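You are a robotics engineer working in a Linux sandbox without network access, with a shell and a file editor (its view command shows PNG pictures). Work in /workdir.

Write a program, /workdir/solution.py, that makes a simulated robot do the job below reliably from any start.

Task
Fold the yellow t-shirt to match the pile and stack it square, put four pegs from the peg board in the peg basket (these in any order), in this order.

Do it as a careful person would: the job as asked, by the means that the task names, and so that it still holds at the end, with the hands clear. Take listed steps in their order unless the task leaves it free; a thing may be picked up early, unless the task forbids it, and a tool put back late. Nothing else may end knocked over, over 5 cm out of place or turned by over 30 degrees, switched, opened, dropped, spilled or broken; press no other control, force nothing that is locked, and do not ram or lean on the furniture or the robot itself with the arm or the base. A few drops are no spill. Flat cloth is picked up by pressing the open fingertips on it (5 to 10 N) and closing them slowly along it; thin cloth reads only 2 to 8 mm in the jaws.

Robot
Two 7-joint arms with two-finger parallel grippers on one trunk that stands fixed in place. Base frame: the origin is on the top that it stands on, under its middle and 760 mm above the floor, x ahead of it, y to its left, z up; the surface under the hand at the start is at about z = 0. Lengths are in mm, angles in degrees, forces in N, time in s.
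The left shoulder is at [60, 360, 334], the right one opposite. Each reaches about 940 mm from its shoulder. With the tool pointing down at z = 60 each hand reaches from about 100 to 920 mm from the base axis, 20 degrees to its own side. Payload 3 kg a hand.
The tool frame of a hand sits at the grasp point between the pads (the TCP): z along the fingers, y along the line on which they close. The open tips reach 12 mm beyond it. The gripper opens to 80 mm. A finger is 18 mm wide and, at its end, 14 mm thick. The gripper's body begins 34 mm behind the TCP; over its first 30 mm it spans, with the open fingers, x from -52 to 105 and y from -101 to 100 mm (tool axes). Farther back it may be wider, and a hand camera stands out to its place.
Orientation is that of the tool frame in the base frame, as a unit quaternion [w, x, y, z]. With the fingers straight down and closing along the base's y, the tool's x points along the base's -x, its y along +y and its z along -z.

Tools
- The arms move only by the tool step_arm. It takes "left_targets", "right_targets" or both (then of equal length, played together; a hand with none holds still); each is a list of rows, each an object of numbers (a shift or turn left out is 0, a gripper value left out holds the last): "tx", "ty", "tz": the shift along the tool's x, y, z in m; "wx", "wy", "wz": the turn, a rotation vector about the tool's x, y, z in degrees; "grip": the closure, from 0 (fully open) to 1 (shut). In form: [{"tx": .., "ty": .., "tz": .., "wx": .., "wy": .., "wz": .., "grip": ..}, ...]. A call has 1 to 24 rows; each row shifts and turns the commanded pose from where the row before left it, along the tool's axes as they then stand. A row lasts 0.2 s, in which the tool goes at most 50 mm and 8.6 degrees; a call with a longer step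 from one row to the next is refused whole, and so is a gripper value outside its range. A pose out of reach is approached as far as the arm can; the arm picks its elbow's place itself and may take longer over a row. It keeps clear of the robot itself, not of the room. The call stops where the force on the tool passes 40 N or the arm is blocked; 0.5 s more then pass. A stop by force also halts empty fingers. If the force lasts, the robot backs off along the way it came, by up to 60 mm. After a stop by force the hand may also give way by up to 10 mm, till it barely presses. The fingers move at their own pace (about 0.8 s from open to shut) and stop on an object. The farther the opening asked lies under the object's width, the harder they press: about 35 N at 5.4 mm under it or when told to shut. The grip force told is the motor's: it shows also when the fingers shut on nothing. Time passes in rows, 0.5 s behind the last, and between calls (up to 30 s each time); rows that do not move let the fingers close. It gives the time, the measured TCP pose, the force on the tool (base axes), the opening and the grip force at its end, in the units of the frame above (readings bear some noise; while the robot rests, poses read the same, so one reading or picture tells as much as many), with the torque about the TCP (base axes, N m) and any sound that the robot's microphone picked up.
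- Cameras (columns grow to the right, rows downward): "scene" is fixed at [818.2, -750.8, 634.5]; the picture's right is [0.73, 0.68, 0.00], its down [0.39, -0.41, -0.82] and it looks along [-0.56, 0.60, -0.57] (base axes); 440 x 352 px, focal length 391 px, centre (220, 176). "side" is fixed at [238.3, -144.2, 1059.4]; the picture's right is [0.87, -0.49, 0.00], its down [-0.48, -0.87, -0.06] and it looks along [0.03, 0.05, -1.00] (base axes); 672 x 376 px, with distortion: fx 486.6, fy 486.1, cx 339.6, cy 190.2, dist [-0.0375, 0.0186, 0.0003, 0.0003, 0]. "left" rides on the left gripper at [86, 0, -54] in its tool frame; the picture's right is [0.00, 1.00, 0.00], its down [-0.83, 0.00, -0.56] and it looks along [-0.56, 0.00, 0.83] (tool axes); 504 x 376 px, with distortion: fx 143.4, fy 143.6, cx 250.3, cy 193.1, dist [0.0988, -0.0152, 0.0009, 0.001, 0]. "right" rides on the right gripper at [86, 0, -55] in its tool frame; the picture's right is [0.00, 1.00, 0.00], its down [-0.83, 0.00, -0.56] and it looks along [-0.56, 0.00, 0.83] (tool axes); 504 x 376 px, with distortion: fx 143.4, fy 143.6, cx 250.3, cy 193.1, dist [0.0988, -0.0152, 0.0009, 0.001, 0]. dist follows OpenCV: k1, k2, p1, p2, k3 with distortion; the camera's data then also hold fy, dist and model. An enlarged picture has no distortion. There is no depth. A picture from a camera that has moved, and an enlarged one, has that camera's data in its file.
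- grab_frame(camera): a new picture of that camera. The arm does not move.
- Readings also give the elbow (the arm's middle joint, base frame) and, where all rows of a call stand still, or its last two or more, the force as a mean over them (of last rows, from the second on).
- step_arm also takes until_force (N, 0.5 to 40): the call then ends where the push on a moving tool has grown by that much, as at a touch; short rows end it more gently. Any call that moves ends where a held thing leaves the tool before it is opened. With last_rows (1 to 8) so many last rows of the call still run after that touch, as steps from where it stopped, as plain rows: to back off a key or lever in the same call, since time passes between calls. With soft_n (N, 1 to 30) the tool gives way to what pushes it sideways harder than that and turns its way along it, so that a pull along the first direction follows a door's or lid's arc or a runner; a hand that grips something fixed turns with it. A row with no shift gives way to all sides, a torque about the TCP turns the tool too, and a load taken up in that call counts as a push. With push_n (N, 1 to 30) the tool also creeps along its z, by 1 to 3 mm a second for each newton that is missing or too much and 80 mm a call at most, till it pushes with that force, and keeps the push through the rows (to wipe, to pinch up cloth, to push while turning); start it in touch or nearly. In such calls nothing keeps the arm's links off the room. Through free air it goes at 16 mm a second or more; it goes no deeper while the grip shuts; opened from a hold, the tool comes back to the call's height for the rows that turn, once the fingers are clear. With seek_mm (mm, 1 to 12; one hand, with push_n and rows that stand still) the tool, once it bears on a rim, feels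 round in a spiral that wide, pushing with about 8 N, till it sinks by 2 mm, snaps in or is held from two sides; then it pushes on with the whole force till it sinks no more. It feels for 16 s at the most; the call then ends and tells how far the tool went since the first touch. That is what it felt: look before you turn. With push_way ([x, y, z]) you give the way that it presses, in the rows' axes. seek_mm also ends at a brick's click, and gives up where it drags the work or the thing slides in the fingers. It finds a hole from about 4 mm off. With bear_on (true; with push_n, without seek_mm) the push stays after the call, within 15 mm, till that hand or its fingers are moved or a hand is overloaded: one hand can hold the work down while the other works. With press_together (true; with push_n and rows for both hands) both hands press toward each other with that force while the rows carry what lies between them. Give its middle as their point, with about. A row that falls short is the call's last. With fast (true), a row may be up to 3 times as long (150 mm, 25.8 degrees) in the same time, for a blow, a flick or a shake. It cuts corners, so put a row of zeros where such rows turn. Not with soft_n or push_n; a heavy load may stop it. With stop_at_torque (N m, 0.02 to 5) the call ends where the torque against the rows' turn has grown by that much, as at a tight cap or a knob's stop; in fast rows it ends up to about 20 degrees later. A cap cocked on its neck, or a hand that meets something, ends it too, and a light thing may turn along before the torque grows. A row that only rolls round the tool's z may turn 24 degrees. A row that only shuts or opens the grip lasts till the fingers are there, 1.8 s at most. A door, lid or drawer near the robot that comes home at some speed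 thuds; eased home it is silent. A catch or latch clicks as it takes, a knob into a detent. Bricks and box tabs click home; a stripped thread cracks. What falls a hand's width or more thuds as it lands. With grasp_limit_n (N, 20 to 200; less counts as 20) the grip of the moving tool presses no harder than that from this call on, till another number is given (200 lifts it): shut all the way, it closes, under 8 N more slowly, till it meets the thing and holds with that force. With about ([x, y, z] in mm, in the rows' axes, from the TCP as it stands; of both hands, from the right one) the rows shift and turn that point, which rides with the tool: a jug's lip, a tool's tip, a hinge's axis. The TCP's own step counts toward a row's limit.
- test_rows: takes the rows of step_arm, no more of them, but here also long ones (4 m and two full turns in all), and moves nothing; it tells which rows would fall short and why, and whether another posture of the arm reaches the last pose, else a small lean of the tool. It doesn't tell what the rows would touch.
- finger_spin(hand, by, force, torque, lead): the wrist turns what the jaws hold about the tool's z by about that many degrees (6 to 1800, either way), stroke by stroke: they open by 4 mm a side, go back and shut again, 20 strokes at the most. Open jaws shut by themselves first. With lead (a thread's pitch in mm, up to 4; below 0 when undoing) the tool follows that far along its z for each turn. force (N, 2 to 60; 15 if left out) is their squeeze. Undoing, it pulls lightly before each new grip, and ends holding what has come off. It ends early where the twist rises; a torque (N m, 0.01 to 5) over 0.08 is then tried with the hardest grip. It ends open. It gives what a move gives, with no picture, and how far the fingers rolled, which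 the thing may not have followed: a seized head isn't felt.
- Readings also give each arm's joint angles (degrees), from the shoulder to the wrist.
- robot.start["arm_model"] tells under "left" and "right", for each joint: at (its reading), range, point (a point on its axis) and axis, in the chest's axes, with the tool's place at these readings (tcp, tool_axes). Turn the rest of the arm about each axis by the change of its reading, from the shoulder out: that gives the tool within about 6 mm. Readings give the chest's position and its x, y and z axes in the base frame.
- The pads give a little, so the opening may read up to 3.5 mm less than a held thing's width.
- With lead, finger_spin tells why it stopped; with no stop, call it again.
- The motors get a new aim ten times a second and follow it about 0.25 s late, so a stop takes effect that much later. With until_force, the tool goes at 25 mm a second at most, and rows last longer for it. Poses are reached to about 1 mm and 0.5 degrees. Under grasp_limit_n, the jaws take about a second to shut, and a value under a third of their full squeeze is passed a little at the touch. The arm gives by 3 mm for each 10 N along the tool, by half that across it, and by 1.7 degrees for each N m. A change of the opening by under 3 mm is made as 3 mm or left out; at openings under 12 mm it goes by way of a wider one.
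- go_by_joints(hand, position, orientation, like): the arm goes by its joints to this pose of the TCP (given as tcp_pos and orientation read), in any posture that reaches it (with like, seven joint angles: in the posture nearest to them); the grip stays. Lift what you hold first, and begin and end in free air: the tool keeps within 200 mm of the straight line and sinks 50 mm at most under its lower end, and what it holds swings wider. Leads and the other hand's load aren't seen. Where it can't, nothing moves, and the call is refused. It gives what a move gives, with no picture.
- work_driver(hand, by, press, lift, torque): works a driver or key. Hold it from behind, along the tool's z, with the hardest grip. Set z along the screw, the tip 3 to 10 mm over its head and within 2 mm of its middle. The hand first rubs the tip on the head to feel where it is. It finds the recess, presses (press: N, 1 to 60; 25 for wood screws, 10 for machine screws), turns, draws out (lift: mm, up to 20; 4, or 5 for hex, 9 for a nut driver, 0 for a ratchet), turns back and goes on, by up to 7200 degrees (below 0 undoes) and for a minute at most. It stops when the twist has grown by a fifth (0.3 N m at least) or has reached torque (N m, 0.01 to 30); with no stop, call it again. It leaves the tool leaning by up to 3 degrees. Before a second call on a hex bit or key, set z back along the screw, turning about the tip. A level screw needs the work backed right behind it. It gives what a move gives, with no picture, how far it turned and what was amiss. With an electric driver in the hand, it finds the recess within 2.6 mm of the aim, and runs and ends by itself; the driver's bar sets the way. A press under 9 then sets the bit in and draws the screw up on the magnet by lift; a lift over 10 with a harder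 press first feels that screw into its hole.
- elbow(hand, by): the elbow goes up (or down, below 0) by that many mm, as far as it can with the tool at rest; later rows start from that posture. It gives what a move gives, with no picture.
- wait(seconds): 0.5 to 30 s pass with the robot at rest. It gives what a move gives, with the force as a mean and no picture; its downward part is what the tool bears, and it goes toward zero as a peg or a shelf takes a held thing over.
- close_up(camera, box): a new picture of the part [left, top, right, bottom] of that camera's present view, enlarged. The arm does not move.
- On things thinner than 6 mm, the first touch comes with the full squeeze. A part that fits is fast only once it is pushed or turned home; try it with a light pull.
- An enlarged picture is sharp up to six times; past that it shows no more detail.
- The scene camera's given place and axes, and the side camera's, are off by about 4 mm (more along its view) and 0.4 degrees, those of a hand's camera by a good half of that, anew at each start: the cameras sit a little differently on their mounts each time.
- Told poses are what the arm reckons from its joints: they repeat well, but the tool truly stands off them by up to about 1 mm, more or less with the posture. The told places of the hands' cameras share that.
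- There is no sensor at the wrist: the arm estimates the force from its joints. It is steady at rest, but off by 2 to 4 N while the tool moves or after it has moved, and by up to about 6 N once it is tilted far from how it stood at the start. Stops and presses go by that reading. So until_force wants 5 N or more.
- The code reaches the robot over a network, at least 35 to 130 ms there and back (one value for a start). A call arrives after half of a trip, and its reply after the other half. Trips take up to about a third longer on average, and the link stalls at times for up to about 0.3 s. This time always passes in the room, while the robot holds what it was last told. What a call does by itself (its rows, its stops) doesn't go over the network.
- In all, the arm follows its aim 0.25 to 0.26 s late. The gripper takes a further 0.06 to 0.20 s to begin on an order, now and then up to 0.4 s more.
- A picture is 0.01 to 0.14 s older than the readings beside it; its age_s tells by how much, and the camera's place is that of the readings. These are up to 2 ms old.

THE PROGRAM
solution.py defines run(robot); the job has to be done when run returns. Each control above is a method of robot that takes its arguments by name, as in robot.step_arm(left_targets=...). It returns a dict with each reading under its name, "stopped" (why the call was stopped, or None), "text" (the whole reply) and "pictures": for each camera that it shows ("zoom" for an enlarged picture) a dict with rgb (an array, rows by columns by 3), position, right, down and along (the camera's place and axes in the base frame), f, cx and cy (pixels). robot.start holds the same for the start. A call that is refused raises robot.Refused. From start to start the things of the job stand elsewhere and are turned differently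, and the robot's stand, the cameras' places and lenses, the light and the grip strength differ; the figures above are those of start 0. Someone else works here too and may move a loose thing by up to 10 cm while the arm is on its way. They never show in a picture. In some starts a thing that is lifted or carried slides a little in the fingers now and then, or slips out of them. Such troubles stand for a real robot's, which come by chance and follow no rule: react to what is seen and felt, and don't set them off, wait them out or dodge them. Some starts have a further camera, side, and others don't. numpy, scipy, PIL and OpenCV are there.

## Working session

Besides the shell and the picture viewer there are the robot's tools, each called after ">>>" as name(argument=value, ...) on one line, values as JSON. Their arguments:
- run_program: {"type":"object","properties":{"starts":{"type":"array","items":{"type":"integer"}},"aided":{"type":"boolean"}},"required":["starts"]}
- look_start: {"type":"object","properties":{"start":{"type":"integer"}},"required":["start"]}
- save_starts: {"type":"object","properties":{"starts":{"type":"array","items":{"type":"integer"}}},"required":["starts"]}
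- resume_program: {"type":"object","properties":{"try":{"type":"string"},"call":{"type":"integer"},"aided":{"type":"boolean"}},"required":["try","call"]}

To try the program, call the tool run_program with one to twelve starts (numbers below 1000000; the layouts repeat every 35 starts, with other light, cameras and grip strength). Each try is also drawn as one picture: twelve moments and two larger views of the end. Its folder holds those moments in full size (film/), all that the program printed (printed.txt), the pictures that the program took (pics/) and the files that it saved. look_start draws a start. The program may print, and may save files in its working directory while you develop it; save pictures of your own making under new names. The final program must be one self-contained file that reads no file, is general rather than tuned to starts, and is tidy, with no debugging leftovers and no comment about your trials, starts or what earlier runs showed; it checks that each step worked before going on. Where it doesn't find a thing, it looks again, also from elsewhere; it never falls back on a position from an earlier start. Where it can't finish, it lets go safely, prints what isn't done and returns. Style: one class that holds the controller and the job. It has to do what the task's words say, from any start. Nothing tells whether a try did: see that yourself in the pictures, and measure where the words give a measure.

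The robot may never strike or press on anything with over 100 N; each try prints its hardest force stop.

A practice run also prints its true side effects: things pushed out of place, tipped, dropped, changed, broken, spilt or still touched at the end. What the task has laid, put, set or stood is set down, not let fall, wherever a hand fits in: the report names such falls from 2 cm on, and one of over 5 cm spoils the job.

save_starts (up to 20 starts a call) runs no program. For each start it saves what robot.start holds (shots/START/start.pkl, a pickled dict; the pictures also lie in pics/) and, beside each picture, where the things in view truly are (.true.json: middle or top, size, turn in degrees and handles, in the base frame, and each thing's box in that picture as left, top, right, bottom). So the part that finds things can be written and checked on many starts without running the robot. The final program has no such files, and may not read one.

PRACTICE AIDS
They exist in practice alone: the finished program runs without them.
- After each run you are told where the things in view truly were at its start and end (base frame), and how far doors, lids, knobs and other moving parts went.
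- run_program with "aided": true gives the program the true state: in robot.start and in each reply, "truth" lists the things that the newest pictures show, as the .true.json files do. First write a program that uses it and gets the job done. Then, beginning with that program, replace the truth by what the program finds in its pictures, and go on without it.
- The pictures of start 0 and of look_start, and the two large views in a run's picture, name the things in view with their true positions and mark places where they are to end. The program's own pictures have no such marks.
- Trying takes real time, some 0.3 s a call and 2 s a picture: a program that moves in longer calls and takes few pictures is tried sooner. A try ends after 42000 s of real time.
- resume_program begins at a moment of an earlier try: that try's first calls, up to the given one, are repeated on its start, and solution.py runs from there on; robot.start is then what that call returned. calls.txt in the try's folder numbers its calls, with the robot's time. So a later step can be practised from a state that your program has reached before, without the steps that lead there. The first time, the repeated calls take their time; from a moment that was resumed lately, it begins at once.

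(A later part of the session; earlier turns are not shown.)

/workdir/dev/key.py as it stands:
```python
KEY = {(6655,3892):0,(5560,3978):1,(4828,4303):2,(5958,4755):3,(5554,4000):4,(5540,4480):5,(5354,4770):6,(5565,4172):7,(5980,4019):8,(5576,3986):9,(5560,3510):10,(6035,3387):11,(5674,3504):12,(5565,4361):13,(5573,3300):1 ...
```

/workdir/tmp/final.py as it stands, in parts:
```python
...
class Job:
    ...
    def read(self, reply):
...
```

```bash
cd /workdir; sed -n 331,600p src/c_cloth.py
```

```text
        raise RuntimeError('the shirt does not come open')

    # Folding and stacking

    def turn_over(self, goals, leans):
        """Carries what the hands hold through an arc to {hand: goal}."""
        starts = {hand: self.tcp(hand)[:2] for hand in goals}

        def place(hand, t):
            run = goals[hand][:2] - starts[hand]
            height = 18 + (goals[hand][2] - 18) * t / np.pi + 0.41 * norm(run) * np.sin(t)
            return at(starts[hand] + run * (1 - np.cos(t)) / 2, height)

        arc = [dict({hand: dict(pos=place(hand, t), lean=lean) for hand in goals}, speed=160)
               for t, lean in zip(np.radians([30, 60, 90, 125, 155, 180]), leans)]
        self.go(*arc[:3])
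        self.check_hold(goals)
        self.go(*arc[3:])

    def draw_off(self, shifts):
        """Lets go of the cloth and draws the hands off it by {hand: shift}."""
        self.set_jaws(shifts, 16)
        self.go({hand: dict(pos=self.tcp(hand) + by, lean=self.lean[hand]) for hand, by in shifts.items()}
                | dict(speed=100))

    def draw_in(self, hand, hem, way):
        """Pulls a held sleeve on across the back until that hand's camera shows the fold far enough in."""
        out = SIDE[hand] * heading(way + 90)
        for _ in range(3):
            image, seen = flatten(self.photo(hand, box(hem + 305 * heading(way) + 110 * out, 110, 90)), 12)
            yellow = parts(grow(tones(image, seen)[2], 2, -4, 2), 2000)
            if not yellow:
                return
            edges = side_edge(yellow[0], hem, way, SIDE[hand], np.arange(220, 390, CELL))
            excess = max(np.percentile(edges, 70), edges.max() - 12) - VARY('fold', FOLD)
            pull = min(2 * excess, (self.tcp(hand)[:2] - hem) @ out + 45)
            self.note('held edge', hand, (self.tcp(hand)[:2] - hem) @ out, edges[::10], 'excess', excess)
            self.keep('held', image=image, mask=yellow[0], frame=(hem, way))
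            if pull < 10:
                return
            self.go(self.shifted([hand], at(-pull / 2 * out, 8), 120), self.shifted([hand], at(-pull * out, 0), 120))

    def fold_side(self, hand, cloth, hem, way):
        """Folds in the side toward that hand, which takes the sleeve while the other takes the hem's corner."""
        along, out = heading(way), SIDE[hand] * heading(way + 90)
        for attempt in range(4):
            ring = outline(cloth)
            u, v = (ring - hem) @ out, (ring - hem) @ along
            beyond = u > FOLD + 26
            if not beyond.any():
                return cloth
            beyond &= sample(self.room, ring) > 12 + 16 * attempt
            spots, low, high = {}, beyond & (v < 200), beyond & (v >= 200)
            if high.any():
                spots[hand] = inward(cloth, ring[high][(u + 0.3 * v)[high].argmax()], 16), way - SIDE[hand] * 90
            if low.any():
                corner = ring[low][(u - 0.5 * v)[low].argmax()] + 16 * along - (7 + 9 * attempt) * out
                corner += np.clip(2 * (202 + 8 * attempt - norm(corner - SHOULDER[hand])), 0, 40) * along
                if all(norm(corner - spot) > 250 for spot, _ in spots.values()):
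                    yaws = way + SIDE[hand] * np.array([180, 168, 156, 144])
                    roomy = (yaw for yaw in yaws if off_stand(hand, at(corner, 0), yaw, (0, 0)) > 112)
                    spots[OTHER[hand]] = corner, next(roomy, yaws[-1])
            if not spots:
                break
            self.keep('flip', marks=[spot for spot, _ in spots.values()])
            goals = {}
            for taker, (spot, _) in spots.items():
                flap = (spot - hem) @ out - FOLD
                if taker == hand:
                    run, height = max(2 * flap - min(VARY('slack', 66), 0.7 * flap), 50), 40
                else:
                    taper = np.interp((spot - hem) @ along, (60, 160), (50, 0))
                    run, height = np.clip(VARY('run', 132), 2 * flap - 8, 2 * flap + taper), 30
                goals[taker] = at(spot - run * out, height)
            try:
                if len(spots) == 1:
                    self.clear()
                self.pinch(spots, 30)
                self.turn_over(goals, np.outer([5, 10, 16, 20, 20, 20], out))
                if hand in spots:
                    self.draw_in(hand, hem, way)
                self.draw_off({taker: at(-18 * out, 16) if taker == hand else at(-32 * out, 5) for taker in spots})
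            except RuntimeError:
                self.blame()
                self.set_jaws(HANDS, 30)
            cloth = self.look(12)
            self.note('free edge', hand, side_edge(cloth, hem, way, SIDE[hand], np.arange(220, 390, 20)), 'low', side_edge(cloth, hem, way, SIDE[hand], np.arange(20, 220, 40)))
        if ((outline(cloth) - hem) @ out).max() > FOLD + 30:
            raise RuntimeError('a side does not stay folded in')
        return cloth

    def take_near_end(self, cloth, way, length, side, inset, gap, z, thick=0):
        """Pinches folded cloth of about that length by the corners of its near end. Gives far end, axis, sides' lengths."""
        middle, way, size = rectangle(cloth, way, 12)
        v, u = axes(way) @ (GRID[cloth] - middle).T
        sticking_out = max(abs(u).max() - size[1] / 2, abs(v).max() - size[0] / 2 - 8)
        self.note('shape', middle, way, size, 'out', sticking_out)
        self.keep('strip' if length > 300 else 'packet')
        if abs(size - (length, PILE_SIZE[1])).max() > VARY('size', 26) or sticking_out > VARY('out', 20):
            raise RuntimeError('the folded shirt is out of shape')
        low, high = np.percentile(u[v < 50 - size[0] / 2], [3, 97])
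        sides = (low + high) / 2 + np.clip((high - low) / 2 - 11, 62, side) * np.array([1, -1])
        ends = [v[abs(u - side) < 5].min(initial=20 - size[0] / 2) for side in sides]
        spots = {hand: (middle + (end + inset, side) @ axes(way), way - SIDE[hand] * 90)
                 for hand, end, side in zip(HANDS, ends, sides)}
        far = v[abs(u) < 70].max() - 3
        self.note('spots', spots, 'sides', sides, 'ends', ends, 'far', far, 'length', far - np.mean(ends))
        self.pinch(spots, gap, z, 45, thick)
        return middle + far * heading(way), way, far - np.array(ends)

    def fold_hem_up(self, cloth, way):
        """Folds the hem up onto the back, leaving the shirt a little longer than those on the pile."""
        top, way, _ = self.take_near_end(cloth, way, 416, 66, VARY('hd', 18), VARY('hg', 42), 26)
        ahead, aside = axes(way) @ (top - self.span()[0])
        run = (2 * (ahead - PACKET - VARY('half', 15)), aside) @ axes(way)
        goals = {hand: at(self.tcp(hand)[:2] + run, VARY('hz', 50)) for hand in HANDS}
        self.turn_over(goals, np.outer([18, 30, 30, 26, 18, 12], -heading(way)))
        self.draw_off(dict.fromkeys(HANDS, at(18 * unit(run), 16)))

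    def lift_packet(self, cloth, way):
        """Takes the folded shirt by its fold and lifts it until it hangs free. Gives how far below each hand."""
        _, way, lengths = self.take_near_end(cloth, way, PACKET, VARY('pu', 72), VARY('pd', 16), VARY('pg', 44), 36, VARY('thick', 4.5))
        (middle, direction, width), self.toe = self.span(), 0
        over = np.maximum(middle + 100 * heading(way), (0, min(middle[1] + 40, 35)))
        rise = (self.line(middle + 15 * heading(way), direction, width, 110, speed=150),
                self.line(over, direction, width, PILE_TOP + lengths.mean() + 35, speed=200))
        for leg in rise:
            leg['right']['lean'] = -23 * heading(way)
        self.carry(*rise)
        self.check_hold()
        self.zoom('hang', [*self.span()[0], 170], 190)
        return lengths + VARY('hang', 16)

    def collar_end(self, pile, way):
        """Where the collar end of the half-laid shirt lies: ahead of the pile's near edge and left of its axis."""
        lengths, sides, tips = np.arange(-190, 0, CELL), [], []
        for hand in HANDS:
            corner = pile + (-100, SIDE[hand] * 75) @ axes(way)
            image, seen = flatten(self.photo(hand, np.add(box(corner, 140, 140), (0, 0, PILE_TOP))), PILE_TOP + 8)
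            yellow = grow(tones(image, seen)[2], 2, -6, 4)
            self.keep('half' + hand[0], image=image, mask=yellow)
            edges = side_edge(yellow, pile, way, SIDE[hand], lengths)
            tip = min((edges > 8).argmax(), 60)
            sides.append(np.median(edges[tip + 14:tip + 27]))
            middle = window(yellow, pile, way, lengths, SIDE[hand] * np.arange(0, 60, 4))
            tips.append(np.percentile(lengths[middle.argmax(0)], 25))
        self.note('collar end', sides, tips)
        return np.mean(tips) + 114, (sides[0] - sides[1]) / 2 if 130 < sum(sides) < 225 else 0

    def lay_on_pile(self, pile, way, hangs):
        """Sets the hanging shirt's collar on the pile's near edge, true to it, and lays the rest out away from it."""
        along, width, near, low = heading(way), self.span()[2], VARY('tip', 6) - hangs.mean() / 2, VARY('low', 42)

        def line(laid, lean=0.0, ahead=0.0, **more):
            heights = low + (hangs + 12 - low) * (1 - laid)
            return dict({hand: dict(pos=at(pile + (near + ahead + run, SIDE[hand] * width / 2) @ axes(way), PILE_TOP + z),
                                    yaw=way - SIDE[hand] * 90, lean=-lean * along)
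                         for hand, run, z in zip(HANDS, hangs - heights, heights)}, **more)

        def cramped(lean):
            return any(strain(hand, pose['pos'], pose['lean']) or off_stand('left', **pose) < 100
                       for hand, pose in line(0, lean).items())

        lean = next((lean for lean in range(0, 45, 5) if not cramped(lean)), 45)
        low += 1.2 * max(max(norm(reachable(hand, pose['pos'])) for hand, pose in line(1).items()) - 20, 0)
        self.note('lean', lean, 'low', low, 'hangs', hangs, 'near', near)
        self.carry(line(0, lean / 2, 100, speed=180))
        for corrections in range(3):
            self.go(line(0, lean, speed=120), line(0, lean, rows=2), line(0.58, lean / 3, speed=130))
            self.check_hold()
            short, aside = self.collar_end(pile, way) if corrections < 2 else (0, 0)
            if short < 9 and abs(aside) < 7.5:
                break
            self.go(line(0, lean, speed=150))
            hangs = hangs - np.clip(short, 0, 26) + np.clip(0.42 * aside, -14, 14) * np.array([-1, 1])
        self.go(line(0.94, speed=130), line(1, speed=80))
        self.set_jaws(HANDS, VARY('loose', 22))
        self.go(self.shifted(HANDS, at(VARY('draw', 6) * along, 45), 120), line(0.1, ahead=130, speed=300))

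    def smooth_down(self, pile, way):
        """Strokes the stacked shirt toward its fold with the open fingertips, to lay the fold flat."""
        def over(ahead, height, speed):
            return dict(left=dict(pos=at(pile + ahead * heading(way), height), yaw=way, gap=80), speed=speed)

        self.clear(left=over(25, 160, 0)['left'])
        self.go(over(25, PILE_TOP + 46, 120), over(115, PILE_TOP + 41, 70), over(130, 170, 200))

    def stack_faults(self, pile, way):
        """By how many mm the stacked shirt misses being neat, below 0 if it is. Each side is seen from right above."""
        views = []
        for side in 1, -1:
            pic = self.overhead(pile + side * 100 * heading(way + 90) + (20, -59), 480, 250, 250)
            image, seen = flatten(pic, PILE_TOP + 16)
            views.append(tones(image, seen)[1:])
            self.keep('stack' if side > 0 else 'stackr', pic, image, views[-1][1])
        blue, yellow, red = np.where((GRID - pile) @ heading(way + 90) > 0, *views)
        cloth = find_cloth(yellow, red)
        self.portrait(pile, way)
        if cloth is None or area(cloth & red) < 800:
            return np.inf
        if area(grow(blue, -4) & ~grow(cloth, 26) & (norm(GRID - pile, axis=2) < 170)) > 600:
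            return np.inf
        cloth = grow(cloth, -2)
        middle, direction, size = rectangle(cloth, way, 15)
        shape = middle + np.array(box((0, 0), *size / 2))[:, :2] @ axes(direction)
        edges = abs(abs((shape - pile) @ axes(way).T) - PILE_SIZE / 2).max()
        sticking_out = (abs((outline(cloth) - middle) @ axes(direction).T) - size / 2).max(0)
        off_middle = abs((GRID[cloth & red].mean(0) - middle) @ heading(direction + 90))
        self.note('stack', (middle - pile) @ axes(way).T, direction - way, size, 'edges', edges, 'out', sticking_out, 'red', area(cloth & red), off_middle)
        return max(edges - 25, *(abs(size - PILE_SIZE) - 25), *(sticking_out - (18, 15)), off_middle - 22)

    def take_back(self, pile, way):
        """Takes the stacked shirt off the pile by its top layer and lays it in the lane again."""
        spot = pile + 50 * heading(way)
        self.clear(left=dict(pos=at(spot, 200), yaw=way - 90, gap=36))
        self.pinch(dict(left=(spot, way - 90)), 36, PILE_TOP + 40)
        self.trail('left')

    def insist(self, step, z, way):
        """Does a step on the cloth as it is seen at that height; after a failure it lets go and tries once more."""
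        try:
            return step(self.look(z), way)
        except RuntimeError:
            self.blame()
            self.recover()
            return step(self.look(z), way)

    def fold_shirt(self):
        """Folds and stacks the shirt, and begins anew unless it is neat with some margin. Tells whether it is neat."""
        self.survey()
        for margin in VARY('margins', MARGINS):
            with contextlib.suppress(RuntimeError):
                cloth, shape = self.open_out()
                for hand in 'left', 'right', 'left':
                    cloth = self.fold_side(hand, cloth, shape['hem'], shape['way'])
                self.insist(self.fold_hem_up, 12, shape['way'])
                pile = self.find_pile()
                self.lay_on_pile(*pile, self.insist(self.lift_packet, 22, shape['way']))
                self.smooth_down(*pile)
                faults = self.stack_faults(*pile)
                self.note('RESULT', faults)
                if margin is None or faults <= -margin:
                    return faults <= 0
                self.take_back(*pile)
            self.recover()
        return False
```

```bash
cd /workdir; cat src/d_pegs.py; cat dev/v24.py; cat tmp/t44.py; cat tmp/st.py; cat tmp/t45.py; cat ov.sh; ls runs/024_start41 | head -60
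```

```text
    # The pegs

    def view_pegs(self, over):
        """A picture taken by the right hand with its camera over a place."""
        self.clear(right=dict(pos=at(over + (-40, 70), 330), yaw=90, lean=(0, -20), gap=34))
        return self.photo('right', box(over - (130, 0), 270, 250))

    def free_table(self, grid):
        """The cells of a plan where a peg could lie outside the basket."""
        outside = (abs((grid - self.basket[0]) @ axes(self.basket[1]).T) > BASKET_HALF + 13).any(2)
        return outside & (grid > (150, -575)).all(2) & (grid[..., 0] < self.edge - 20)

    def locate_basket(self, near):
        """Finds the basket from right above it; gives that picture."""
        for shift in (0, 0), (0, 0), (0, 0), (-60, 100), (0, -100), (-120, 0):
            pic = self.view_pegs(near + shift)
            found = find_basket(pic, near + shift, 130, np.arange(0, 180, 4), self.edge)
            self.note('basket', found, self.thing('peg basket'))
            if found and norm(found[0] - near - shift) < 35:
                self.basket = found
                return pic
            near = found[0] if found else near
        raise RuntimeError('the basket is not found')

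    def loose_pegs(self, pic, thorough):
        """The pegs outside the basket: in that picture and in the lane, or else, if thorough, anywhere in reach."""
        found = []
        for views, over in enumerate((None, (430, -130), (400, -330), (430, -500), (430, 40)), 1):
            middle = self.basket[0] - (130, 0) if over is None else np.array(over) - (100, 0)
            pic = pic if over is None else self.view_pegs(np.array(over))
            grid = patch(middle, 250, CELL)
            found += [peg for peg in find_pegs(pic, grid, self.free_table(grid), np.arange(0, 180, 5))
                      if flatten(pic, 24, peg[1] + [np.outer((-48, 48), heading(peg[2]))])[1].all()]
            found.sort(key=lambda peg: -peg[0])
            found = [peg for i, peg in enumerate(found) if not any(same_peg(peg, other[1]) for other in found[:i])]
            self.note('pegs', found)
            self.keep('pegs', pic)
            if views > 1 and (not thorough or any(peg[0] > 0.3 and len(self.failures(peg[1])) < 2 for peg in found)):
                break
        return found

    def failures(self, middle):
        """The hands that have failed at a peg there, each with the spot that it went for."""
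        return [(hand, spot) for hand, spot in self.missed if norm(spot - middle) < 34]

    def easiest(self, pegs, least):
        """Of the pegs that are seen at least so clearly and not given up, the one to take next, or None."""
        def trouble(peg):
            score, middle, direction = peg
            crowded = finger_room(middle, direction, 34, [other for other in pegs if other is not peg]) < 2
            return 3 * (score < 0.3) + len(self.failures(middle)) + crowded, -norm(middle - SHOULDER['right'])

        hopeful = [peg for peg in pegs if peg[0] > least and len(self.failures(peg[1])) < (8 if peg[0] > 0.3 else 2)]
        return min(hopeful, key=trouble, default=None)

    def plan_grasp(self, middle, direction, others, hands):
        """The best way to take a peg: hand, spot, yaw, lean, opening, and whether it suits the basket as so held."""
        plans = []
        for hand, flip, skew, offset in itertools.product(hands, (0, 180), (0, -25, 25, -45, 45), (0, -14, 14, -26, 26)):
            yaw = wrap(direction + flip + skew, -SIDE[hand] * 90)
            pos = at(middle + offset * heading(direction), 25)
            gap = 34 + 0.6 * abs(skew)
            risk = 70 * (finger_room(pos[:2], yaw, gap, others) < 2) + sum(
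                45 * (failed == hand) + 25 * (norm(spot - pos[:2]) < 10) for failed, spot in self.failures(middle))
            for pitch, roll in itertools.product(range(-35, 36, 5), (0, -9, 9)):
                lean = (pitch, roll) @ axes(yaw)
                body = pos + BODY @ attitude(yaw, lean).T
                over_basket = (abs((body[:, :2] - self.basket[0]) @ axes(self.basket[1]).T) < BASKET_HALF + 12).all(1)
                faults = (strain(hand, pos, lean), (32 + 22 * over_basket - body[:, 2]).max(),
                          95 - off_stand('right', pos, yaw, lean),
                          abs(wrap(yaw - angle(middle - SHOULDER[hand]))) - 150, abs(yaw + SIDE[hand] * 90) - 150)
                direct = hand == 'right' and pitch == 0 and abs(offset) < 20 and not skew
                cost = (10 * np.maximum(faults, 0).sum() + 30 * (not direct) + risk + abs(roll)
                        + (abs(pitch) + abs(offset) + 2 * abs(skew)) / 3 + abs(yaw + SIDE[hand] * 90) / 30)
                plans.append((cost, hand, pos[:2], yaw, lean, gap, direct))
        self.note('plan', *min(plans, key=lambda plan: plan[0]))
        return min(plans, key=lambda plan: plan[0])[1:]

    def take_peg(self, middle, direction, others):
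        """Looks at a peg from close by, grips it and lifts it; gives the plan for that, and where its middle was."""
        hand, spot, yaw, lean, gap, _ = self.plan_grasp(middle, direction, others, HANDS)
        try:
            goals = {hand: dict(pos=self.above(hand, spot, 135), yaw=yaw, lean=lean, gap=gap)}
            if hand == 'left':
                goals['right'] = dict(pos=np.array([560, -470, 480]), yaw=80)
                self.clear(right=goals['right'])
                self.travel(dict(left=dict(pos=np.array([420, -60, 280]), yaw=yaw, gap=gap)))
                self.repose('left', **goals['left'])
            self.clear(**goals)
            pic, grid = self.photo(hand, box(middle, 110, 110)), patch(middle, 110, 1.0)
            pegs = find_pegs(pic, grid, self.free_table(grid), direction + np.arange(-21, 22, 3))
            self.note('close', pegs, self.nearest_peg(middle))
            self.keep('close', pic)
            peg = next((peg for peg in pegs if same_peg(peg, middle)), None)
            if peg is None:
                hand = None
                raise RuntimeError('the peg is not where it was seen')
            others = others + [other for other in pegs if other is not peg]
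            hand, spot, yaw, lean, gap, _ = plan = self.plan_grasp(*peg[1:], others, [hand])
            self.travel({hand: dict(pos=self.above(hand, spot, 135), yaw=yaw, lean=lean, gap=gap)})
            self.go(*({hand: dict(pos=at(spot, z), lean=lean), 'speed': speed} for z, speed in ((70, 200), (44, 70))))
            self.feel({hand: dict(pos=at(spot, 14), lean=lean), 'speed': 12})
            if self.tcp(hand)[2] > 42:
                raise RuntimeError('a finger has landed on something')
            self.set_jaws([hand], 0)
            if not 9 < self.opening(hand) < 21:
                raise RuntimeError('the peg is not in the jaws')
        except RuntimeError:
            self.missed.append((hand, spot))
            raise
        self.go(self.shifted([hand], (0, 0, 50), 150))
        return plan, peg[1]

    def set_down(self, hand, spot, yaw, lean, start):
        """Lowers the held peg until it touches, shifts it along its length if it lands high, and lets go of it."""
        for shift in 0, 14, -14, 0:
            place = spot + shift * heading(yaw)
            self.go({hand: dict(pos=at(place, 90), yaw=yaw, lean=lean), 'speed': 250},
                    {hand: dict(pos=at(place, start), lean=lean), 'speed': 100})
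            if self.opening(hand) < 5:
                raise RuntimeError('the peg has slipped')
            self.feel({hand: dict(pos=at(place, 12), lean=lean), 'speed': 16})
            self.note('set down', self.tcp(hand))
            if self.tcp(hand)[2] < 47:
                break
        self.set_jaws([hand], 26)
        self.go(self.shifted([hand], (0, 0, 60), 150))

    def put_in_basket(self, count, offset):
        """Lays a peg, held with its middle that far ahead, in the basket: two side by side, then two across them."""
        def slot():
            way = self.basket[1] + 90 * (count % 4 > 1)
            spot = self.basket[0] + (20 if count % 2 else -20) * heading(way + 90)
            return spot - offset * heading(wrap(way, 60, 180)), wrap(way, 60, 180)

        self.go(dict(right=dict(pos=self.above('right', self.tcp('right'), 95)), speed=250),
                dict(right=dict(pos=at(self.basket[0], 120), yaw=slot()[1]), speed=300))
        pic = self.photo('right', box(self.basket[0], 200, 200))
        found = find_basket(pic, self.basket[0], 20, self.basket[1] + np.arange(-8, 9, 2), self.edge)
        self.note('recheck', found, self.thing('peg basket'))
        self.keep('recheck', pic)
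        if found and norm(found[0] - self.basket[0]) < 14:
            self.basket = found
        else:
            self.go(dict(right=dict(pos=at(self.basket[0] + (-40, 70), 330), yaw=90, lean=(0, -20)), speed=300))
            found = find_basket(self.photo('right', box(self.basket[0], 250, 250)), self.basket[0], 130,
                                np.arange(0, 180, 4), self.edge)
            if not found:
                raise RuntimeError('the basket is not where it was seen')
            self.basket = found
        self.set_down('right', *slot(), (0, 0), 72)

    def open_spot(self, pegs):
        """A bare place on the table, away from those pegs, that both hands reach with ease."""
        room = np.min([self.room, *(norm(GRID - peg[1], axis=2) - 35 for peg in pegs)], 0)
        cost = norm(GRID - (400, -40), axis=2) + 20 * np.maximum(75 - room, 0)
        cost[(X < 340) | (X > self.edge - 70) | (abs(Y) > 150)] = np.inf
        return GRID.reshape(-1, 2)[cost.argmin()]

    def give_up_peg(self, others):
        """After a failed step, sets down a peg that is still held."""
        for hand in HANDS:
            for place in self.open_spot(others), self.tcp(hand)[:2]:
                if self.holds(hand) and self.tcp(hand)[2] > 60:
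                    with contextlib.suppress(RuntimeError):
                        self.go(self.shifted([hand], (0, 0, max(95 - self.tcp(hand)[2], 1)), 150))
                        self.set_down(hand, place, self.yaw[hand], self.lean[hand], 72)
            if self.shut[hand]:
                self.set_jaws([hand], 26)

    def basket_pegs(self):
        """Puts the pegs in the basket, first moving into the open those that lie too near the arm. Gives the count."""
        image, seen = flatten(self.overhead((360, -100), 560, 300, 480), 5)
        warm, blue, *_ = tones(image, seen)
        self.map_things(grow(warm | blue, 2, -4, 2))
        right_side = GRID[self.things & (Y < -190) & (X > self.edge - 150)]
        near = right_side.mean(0) if len(right_side) else np.array([450.0, -330.0])
        count, others = 0, []
        for _ in range(32):
            try:
                pegs = self.loose_pegs(self.locate_basket(near), count < 4)
                near, peg = self.basket[0], self.easiest(pegs, 0.2 if count < 4 else 0.35)
                if peg is None:
                    break
                others = [other for other in pegs if other is not peg]
                (hand, spot, yaw, lean, _, direct), middle = self.take_peg(*peg[1:], others)
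                if direct:
                    self.put_in_basket(count, (middle - spot) @ heading(yaw))
                    count += 1
                else:
                    place = self.open_spot(others)
                    self.set_down(hand, place, yaw, lean, 40)
                    self.missed = [miss for miss in self.missed if norm(miss[1] - place) > 60]
            except RuntimeError:
                self.blame()
                self.give_up_peg(others)
        return count

    def run(self):
        """Does the two steps in their order and leaves the hands clear; prints what is not done."""
        try:
            if not self.fold_shirt():
                print('Not done: the shirt does not lie neatly on the pile.')
        except RuntimeError as trouble:
            print(f'Not done: the shirt is not stacked ({trouble}).')
        try:
            count = self.basket_pegs() if self.edge else 0
            if count < 4:
                print(f'Not done: only {count} of the four pegs were set down in the basket.')
        except RuntimeError as trouble:
            print(f'Not done: the pegs are not all in the basket ({trouble}).')
        try:
            self.clear()
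        except RuntimeError as trouble:
            print(f'Not done: the hands are not parked ({trouble}).')


def run(robot):
    Job(robot).run()
def variant(st): return {}
def main(j):
    def portrait(pile,way):
        j.note('TRUE', j.thing('yellow'), j.thing('folded blue'))
        if not DRY: j.keep('oblique', j.photo('left', [at(pile+[x, y], z) for x in (-130, 130) for y in (-130, 130) for z in (0, 90)]))
    j.portrait=portrait
    j.run()
import glob,cv2,numpy as np,sys
run,name=sys.argv[1:3]; ims=[]
for s in sys.argv[3:]:
    for f in sorted(glob.glob(f'runs/{run}_start{s}/*_{name}.jpg'))[:1]:
        im=cv2.imread(f); h,w=im.shape[:2]; k=min(380/w,300/h); im=cv2.resize(im,None,fx=k,fy=k,interpolation=cv2.INTER_AREA)
        o=np.zeros((300,380,3),np.uint8); o[:im.shape[0],:im.shape[1]]=im; cv2.putText(o,s,(5,18),0,.6,(0,255,0),2); ims.append(o)
while len(ims)%4: ims.append(ims[0]*0)
cv2.imwrite('tmp/o.jpg',np.vstack([np.hstack(ims[i:i+4]) for i in range(0,len(ims),4)]))
# stack plans in the pile's own frame, with the true pile outline
import sys,glob,pickle,numpy as np,cv2
exec(open('/workdir/src/a_geo.py').read())
run=sys.argv[1]; ims=[]; S=float(sys.argv[2])
for s in sys.argv[3:]:
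  for f in sorted(glob.glob(f'runs/{run}_start{s}/*_stack.pkl')):
    d=pickle.load(open(f,'rb')); T={t['name'][:11]:t for t in d['truth'] or []}
    b=T.get('folded blue'); c,w=(np.array(b['centre'][:2]),wrap(b['yaw']-90,0,180)) if b else d['pile']
    g=c+patch((0,0),160,1/S)@axes(w); im=np.ascontiguousarray(flatten(d['pic'],66,g)[0].astype(np.uint8)[:,:,::-1])
    px=lambda p:tuple(int(x) for x in (np.array(p)+160)*S)
    cv2.rectangle(im,px((-114.5,-94.5)),px((114.5,94.5)),(255,255,255),1)
    y=T.get('yellow t-sh')
    if y:
        F=lambda p:(np.array(p[:2])-c)@axes(w).T
        for p,k in zip(y['own_corners']+[y['neck']],[(0,0,255),(0,0,255),(0,255,0),(0,255,0),(255,255,255)]): cv2.circle(im,px(F(p)),3,k,-1)
        cv2.polylines(im,[np.array([px(F(p)) for p in y['corners']])],True,(255,0,255),1)
        print(s,'hem',[[*F(p).round().astype(int).tolist(),int(p[2])] for p in y['own_corners'][:2]],'neck',F(y['neck']).round(),y['neck'][2],'corners',[[*F(p).round().astype(int).tolist(),int(p[2])] for p in y['corners']],'top',y['top_z'])
    im=np.ascontiguousarray(im[::-1]); cv2.putText(im,s+' '+f[-12:-10],(4,16),0,.55,(0,255,0),1); ims.append(im)
while len(ims)%4: ims.append(np.zeros_like(ims[0]))
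cv2.imwrite('tmp/o.jpg',np.vstack([np.hstack(ims[i:i+4]) for i in range(0,len(ims),4)]))
import glob,pickle,numpy as np,re,sys
exec(open('/workdir/src/a_geo.py').read())
R=[]
for r in sorted(glob.glob(f'runs/{sys.argv[1]}_start*')):
    for f in sorted(glob.glob(r+'/*_stack.pkl')):
        d=pickle.load(open(f,'rb')); P=pickle.load(open(sorted(glob.glob(r+'/*_pile.pkl'))[-1],'rb'))
        b=[t for t in P['truth'] if t['name'].startswith('folded blue')][0]; c=np.array(b['centre'][:2]); way=b['yaw']-90
        out=[]
        for z in 48,78:
            im,seen=flatten(d['pic'],z); w,bl,y,rd=tones(im,seen); m=grow(find_cloth(y,rd),-2)
            v,u=axes(way)@(GRID[m]-c).T
            out+=[v.min(),np.percentile(v,2)-4] if z==48 else [v.max(),np.percentile(v,98)+4]
        t=[t for t in d['truth'] if t['name'].startswith('yellow')][0]
        print(f[5:-4],np.round(out),'hull',round(out[2]-out[0]),'pct',round(out[3]-out[1]),'centre',np.round((np.array(t['centre'][:2])-c)@axes(way).T),t['top_z']); R.append(out)
print(np.mean(R,0).round(),np.std(R,0).round())
r=$1; shift
for s in "$@"; do echo "== $s: $(grep -o '^\[ *[0-9]*' runs/${r}_start$s/log.txt | tail -1)"; grep -o 'keep [0-9]*_[a-z]*' runs/${r}_start$s/log.txt | sed 's/keep //' | grep -v -E 'pegs|close|recheck|stackr|half|oblique|final|hang|survey|held|pile' | tr '\n' ' '; echo; grep -E 'TROUBLE|RESULT|collar end|    stack |    shape ' runs/${r}_start$s/log.txt | sed -E 's/stopped in row [0-9]+ //; s/\(the readings are.*one//; s/; the commanded.*one//; s/open_out>shake>//; s/^ *shape \[[^]]*\]/  shape/' | cut -c1-150; done
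01_survey.jpg
01_survey.pkl
02_spread.jpg
02_spread.pkl
03_sleeves.jpg
03_sleeves.pkl
04_hem.jpg
04_hem.pkl
05_flip.jpg
05_flip.pkl
06_held.jpg
06_held.pkl
07_flip.jpg
07_flip.pkl
08_held.jpg
08_held.pkl
09_strip.jpg
09_strip.pkl
10_pile.jpg
10_pile.pkl
11_packet.jpg
11_packet.pkl
12_hang.jpg
12_hang.pkl
13_halfl.jpg
13_halfl.pkl
14_halfr.jpg
14_halfr.pkl
15_stack.jpg
15_stack.pkl
16_stackr.jpg
16_stackr.pkl
17_oblique.jpg
17_oblique.pkl
18_pegs.jpg
18_pegs.pkl
19_pegs.jpg
19_pegs.pkl
20_close.jpg
20_close.pkl
21_recheck.jpg
21_recheck.pkl
22_pegs.jpg
22_pegs.pkl
23_pegs.jpg
23_pegs.pkl
24_close.jpg
24_close.pkl
25_recheck.jpg
25_recheck.pkl
26_pegs.jpg
26_pegs.pkl
27_pegs.jpg
27_pegs.pkl
28_close.jpg
28_close.pkl
29_recheck.jpg
29_recheck.pkl
30_pegs.jpg
30_pegs.pkl
```

```bash
cd /workdir; sed -i 's/\[:1\]:/[-1:]:/' tmp/t44.py; python3 tmp/t44.py 024 oblique 41 42 44 46 47 50 54 56 61 63 73 74; cp tmp/o.jpg tmp/o1.jpg; sed "s/_stack.pkl')):/_stack.pkl'))[-1:]:/" tmp/st.py > tmp/stl.py; python3 tmp/stl.py 024 1.2 41 42 44 46 47 50 54 56 61 63 73 74; grep -c EASE runs/024_start*/log.txt; grep -c MISSED runs/024_start*/log.txt
```

```text
41 hem [[-36, -46, 56], [-43, 32, 57]] neck [-111.   -1.] 54.0 corners [[-112, 86, 55], [-101, -82, 57], [121, -76, 76], [115, 82, 72]] top 94.0
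42 hem [[-35, -58, 56], [-36, 56, 59]] neck [-123.   -8.] 26.0 corners [[-125, -93, 33], [114, -88, 67], [100, 85, 71], [-135, 78, 32]] top 90.0
44 hem [[-63, -19, 58], [-48, 69, 54]] neck [-115.    4.] 54.0 corners [[-98, -94, 58], [103, -81, 68], [109, 87, 58], [-105, 81, 62]] top 92.0
46 hem [[-66, -76, 56], [-75, 26, 60]] neck [-93.  -5.] 53.0 corners [[-83, 81, 54], [-83, -103, 67], [116, -80, 79], [114, 78, 76]] top 88.0
47 hem [[-55, -43, 55], [-45, 34, 54]] neck [-122.    4.] 38.0 corners [[-125, -82, 41], [104, -83, 63], [103, 85, 81], [-109, 94, 52]] top 90.0
50 hem [[-60, -71, 54], [-16, 65, 61]] neck [-119.   12.] 40.0 corners [[-108, -97, 51], [112, -78, 66], [116, 85, 60], [-112, 88, 52]] top 92.0
54 hem [[-71, -29, 58], [-45, 24, 55]] neck [-112.    4.] 52.0 corners [[-90, -89, 52], [108, -81, 77], [117, 71, 77], [-109, 83, 57]] top 91.0
56 hem [[-37, -28, 56], [-42, 12, 53]] neck [-123.    3.] 39.0 corners [[-127, 83, 54], [-118, -87, 52], [122, -71, 74], [96, 84, 70]] top 91.0
61 hem [[-47, -47, 55], [-53, 64, 63]] neck [-119.    2.] 50.0 corners [[-119, -75, 62], [101, -81, 69], [97, 74, 62], [-104, 91, 49]] top 102.0
63 hem [[-36, -10, 53], [-22, 65, 62]] neck [-127.  -14.] 40.0 corners [[-111, -92, 47], [118, -73, 79], [109, 85, 75], [-113, 71, 51]] top 92.0
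73 hem [[-63, -57, 57], [-52, 42, 58]] neck [-120.   -1.] 33.0 corners [[-106, -99, 45], [106, -82, 72], [92, 83, 85], [-120, 85, 37]] top 90.0
74 hem [[-65, -20, 57], [-44, 32, 55]] neck [-117.  -17.] 50.0 corners [[-104, 78, 54], [-113, -86, 46], [106, -78, 81], [107, 81, 59]] top 91.0
runs/024_start41/log.txt:1
runs/024_start42/log.txt:2
runs/024_start44/log.txt:3
runs/024_start46/log.txt:3
runs/024_start47/log.txt:3
runs/024_start50/log.txt:2
runs/024_start54/log.txt:6
runs/024_start56/log.txt:4
runs/024_start61/log.txt:2
runs/024_start63/log.txt:2
runs/024_start73/log.txt:0
runs/024_start74/log.txt:3
runs/024_start41/log.txt:0
runs/024_start42/log.txt:0
runs/024_start44/log.txt:1
runs/024_start46/log.txt:2
runs/024_start47/log.txt:3
runs/024_start50/log.txt:5
runs/024_start54/log.txt:0
runs/024_start56/log.txt:6
runs/024_start61/log.txt:0
runs/024_start63/log.txt:2
runs/024_start73/log.txt:0
runs/024_start74/log.txt:2
```

View /workdir/tmp/o1.jpg

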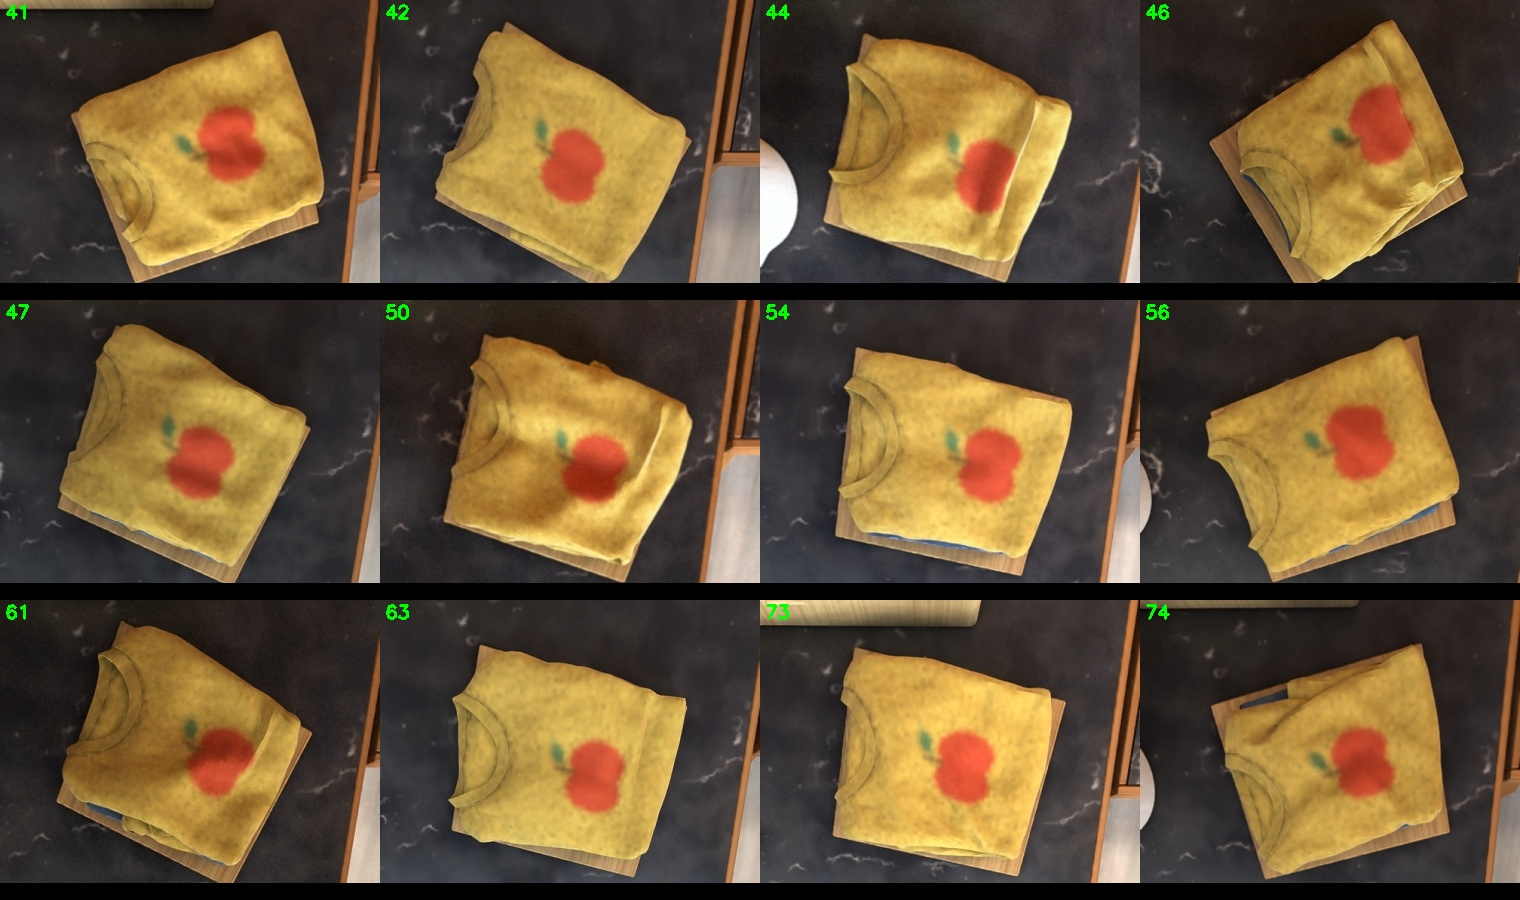

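View /workdir/tmp/o.jpg

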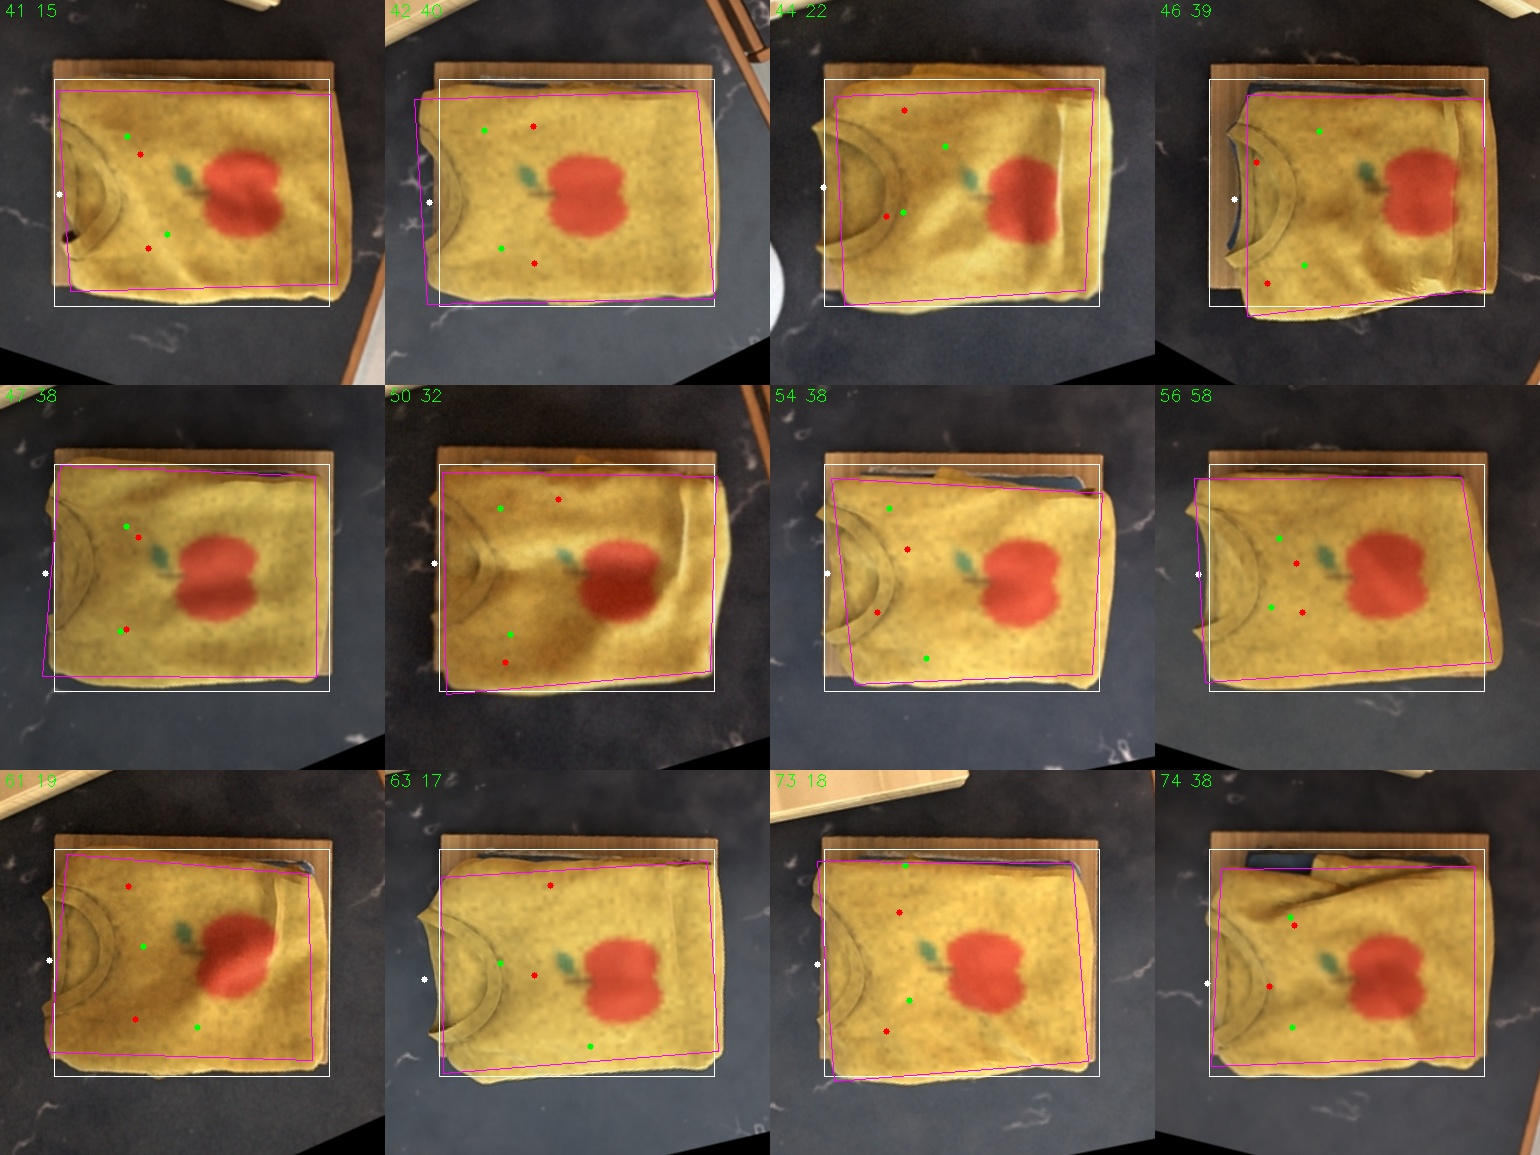

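```bash
cd /workdir; python3 build.py final tmp/final.py; awk 'length>120{print FILENAME":"FNR": "length": "$0}' tmp/final.py; python3 - <<'E'
import ast,re
src=open('/workdir/tmp/final.py').read()
t=ast.parse(src)
# unused names
defs=[]
for n in t.body:
    if isinstance(n,ast.FunctionDef): defs.append(n.name)
    elif isinstance(n,ast.Assign):
        for x in ast.walk(n.targets[0]):
            if isinstance(x,ast.Name): defs.append(x.id)
    elif isinstance(n,ast.ClassDef):
        defs+= [m.name for m in n.body if isinstance(m,ast.FunctionDef)]
for d in defs:
    if len(re.findall(r'\b'+d+r'\b',src))<2: print('unused',d)
for f in ast.walk(t):
    if isinstance(f,ast.FunctionDef):
        st={x.id for x in ast.walk(f) if isinstance(x,ast.Name) and isinstance(x.ctx,ast.Store)}|{a.arg for a in f.args.args}
        ld={x.id for x in ast.walk(f) if isinstance(x,ast.Name) and isinstance(x.ctx,ast.Load)}
        if st-ld-{'_','self'}: print(f.name,st-ld)
for a in set(re.findall(r'self\.(\w+)',src)):
    if len(re.findall(r'\.'+a+r'\b',src))<2 and 'def '+a not in src: print('attr',a)
E
cat dev/hooks.py | head -120
```

```text
1340 lines
tmp/final.py:989: 124:         """Pinches folded cloth of about that length by the corners of its near end. Gives far end, axis, sides' lengths."""
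tmp/final.py:1046: 122:             return dict({hand: dict(pos=at(pile + (near + ahead + run, SIDE[hand] * width / 2) @ axes(way), PILE_TOP + z),
tmp/final.py:1186: 121:         for hand, flip, skew, offset in itertools.product(hands, (0, 180), (0, -25, 25, -45, 45), (0, -14, 14, -26, 26)):
unused __init__
tones {'g'}
import time, pickle, traceback, sys
CHOICE = {}
def VARY(name, default): return CHOICE.get(name, default)
class Debug:
    t0 = time.time(); k = 0; truth = None; shown = (None, None, None); pic = None
    def saw(s, reply): s.truth = reply.get('truth'); s.pic = reply['pictures']['zoom']
    def show(s, *a): s.shown = a
    def blame(s):
        e = sys.exc_info(); s.note('TROUBLE', str(e[1]), '>'.join(f.name for f in traceback.extract_tb(e[2])))
    @contextlib.contextmanager
    def blaming(s):
        try: yield
        except RuntimeError: s.blame()
    def note(s, *a):
        r = s.reading
        f = lambda v: ' '.join('%.0f' % x for x in v)
        def nice(x):
            if isinstance(x, dict): return {k: nice(v) for k, v in x.items()}
            if isinstance(x, (list, tuple)): return [nice(v) for v in x]
            if isinstance(x, (np.ndarray, float, np.generic)): return np.round(x, 2 if np.max(np.abs(x*1.0)) < 2 else 1).tolist() if not isinstance(x, np.bool_) else bool(x)
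            return x
        with open('log.txt', 'a') as o:
            if a[0] == 'step':
                goals = a[-1]; fr = sys._getframe(1)
                while fr.f_code.co_name in ('play', 'go', 'travel', 'repose', 'set_jaws'): fr = fr.f_back
                print('[%4.0f|%5.1f]' % (time.time()-s.t0, r['time_s']), fr.f_code.co_name, *[x for x in a[1:-1] if x != {'fast': True} and x != {}], *['%s %s (%s) F %s w%.1f g%.0f j%d/%d' % (h[0].upper(), f(r[h+'_tcp_pos']), f(np.array(goals[h])-r[h+'_tcp_pos']), f(r[h+'_ft_force']), r[h+'_gripper_width'], r[h+'_grip_force'], *r[h+'_joint angles'][1:3]) for h in goals], file=o)
                std = tuple(k+':' for k in r)
                extra = [l for l in r['text'].split('\n') if l.strip() and not l.startswith(std) and not l.startswith(('chest', 'truth', 'stops so far'))]
                if extra or r['stopped']: print('      ', r['stopped'], str(extra)[:400], file=o)
                with open('joints.txt', 'a') as j: print(r['time_s'], r['left_joint angles'], r['right_joint angles'], file=j)
            else: print('   ', *[nice(x) for x in a], file=o)
    def thing(s, name):
        for t in s.truth or []:
            if t['name'].startswith(name) and 'centre' in t: return {k: v for k, v in t.items() if k not in ('name', 'box')}
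    def nearest_peg(s, p):
        T = [t for t in s.truth or [] if t['name'] == 'peg' and 'centre' in t]
        if T: t = min(T, key=lambda t: norm(p-t['centre'][:2])); return t['centre'], t['yaw']
    def keep(s, name, pic=None, image=None, mask=None, marks=(), **more):
        if pic is None and image is None: pic, image, mask = s.shown
        pic = pic or s.pic
        s.k += 1; name = '%02d_%s' % (s.k, name)
        pickle.dump(dict(pic=pic, truth=s.truth, mask=None if mask is None else np.packbits(mask), marks=marks, time=s.reading['time_s'], edge=s.edge, things=None if s.things is None else np.packbits(s.things), state=(s.newer, s.last, s.ease, s.shunned, s.mid), basket=s.basket, pose=dict(s.pose), **more), open(name+'.pkl', 'wb'))
        t = s.thing('yellow'); s.note('keep', name, *([t['own_corners'], t['neck'], t['lies_open'], t['top_z']] if t and 'peg' not in name and 'close' not in name and 'rech' not in name else []))
        if image is None:
            cv2.imwrite(name+'.jpg', pic['rgb'][:, :, ::-1]); return
        im = np.ascontiguousarray(np.clip(image, 0, 255).astype(np.uint8)[:, :, ::-1])
        px = lambda p: tuple(int(round(v)) for v in (np.array(p[:2])-ORIGIN)/CELL)
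        if mask is not None: cv2.drawContours(im, cv2.findContours(mask.astype(np.uint8), 0, 1)[0], -1, (255, 0, 255), 1)
        if t:
            for p, c in zip(t['own_corners']+[t['neck']], [(0,0,255),(0,0,255),(0,255,0),(0,255,0),(255,255,255)]): cv2.circle(im, px(p), 3, c, -1)
        for i, p in enumerate(marks): cv2.drawMarker(im, px(p), (255, 0, 0), i % 2, 12, 2)
        ys = GRID[mask][:, 1] if mask is not None and mask.any() else np.zeros(1)
        top = int(np.clip((1200-600-ys.mean())/2-160, 0, 280))
        cv2.imwrite(name+'.jpg', im[::-1][top:top+320, 50:360])
    def zoom(s, name, c, r=260):
        if DRY: return
        pic = s.robot.start['pictures']['scene']; P = np.array(c, float)+r*np.array([[x, y, z*.8] for x in (-1, 1) for y in (-.7, .7) for z in (-1, 1)]); uv = project(pic, P)
        h, w = pic['rgb'].shape[:2]; lo = np.clip(np.nanmin(uv, 0), 1, [w-50, h-50]); hi = np.clip(np.nanmax(uv, 0), lo+40, [w-1, h-1])
        try: s.saw(s.robot.close_up(camera='scene', box=[int(v) for v in (*lo, *hi)])); s.keep(name, s.pic)
        except s.robot.Refused as e: s.note(str(e))
    def spy(s, name, pile):
        if DRY: return
        if name == 'over': s.keep(name+'L', s.photo('left', [at(pile+[x, y], z) for x in (-200, 200) for y in (-150, 150) for z in (0, 300)]))
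        s.zoom(name, [*pile, 250 if name == 'over' else 90], 270 if name == 'over' else 150)
    def peek(s, name, hands, wanted):
        if DRY or not wanted: return
        r = s.robot.grab_frame(camera='left'); s.truth = r.get('truth'); s.keep(name+'L', r['pictures']['left'])
        if name == 'mid': s.zoom(name, [*s.span()[0], 90], 220)
    def portrait(s, pile, way):
        s.note('TRUE', s.thing('yellow'), s.thing('folded blue'))
        if DRY: return
        try:
            s.clear(left=dict(pos=at(pile+[120, -190], 170), yaw=-125, lean=(0, 0), gap=70)); s.keep('oblique', s.photo('left', [at(pile+[x, y], z) for x in (-130, 130) for y in (-130, 130) for z in (0, 90)]))
            s.clear(left=dict(pos=np.array([420, 480, 520]), yaw=-90)); s.zoom('final', [*pile, 60], 140)
        except RuntimeError: s.blame()
DRY = False
```

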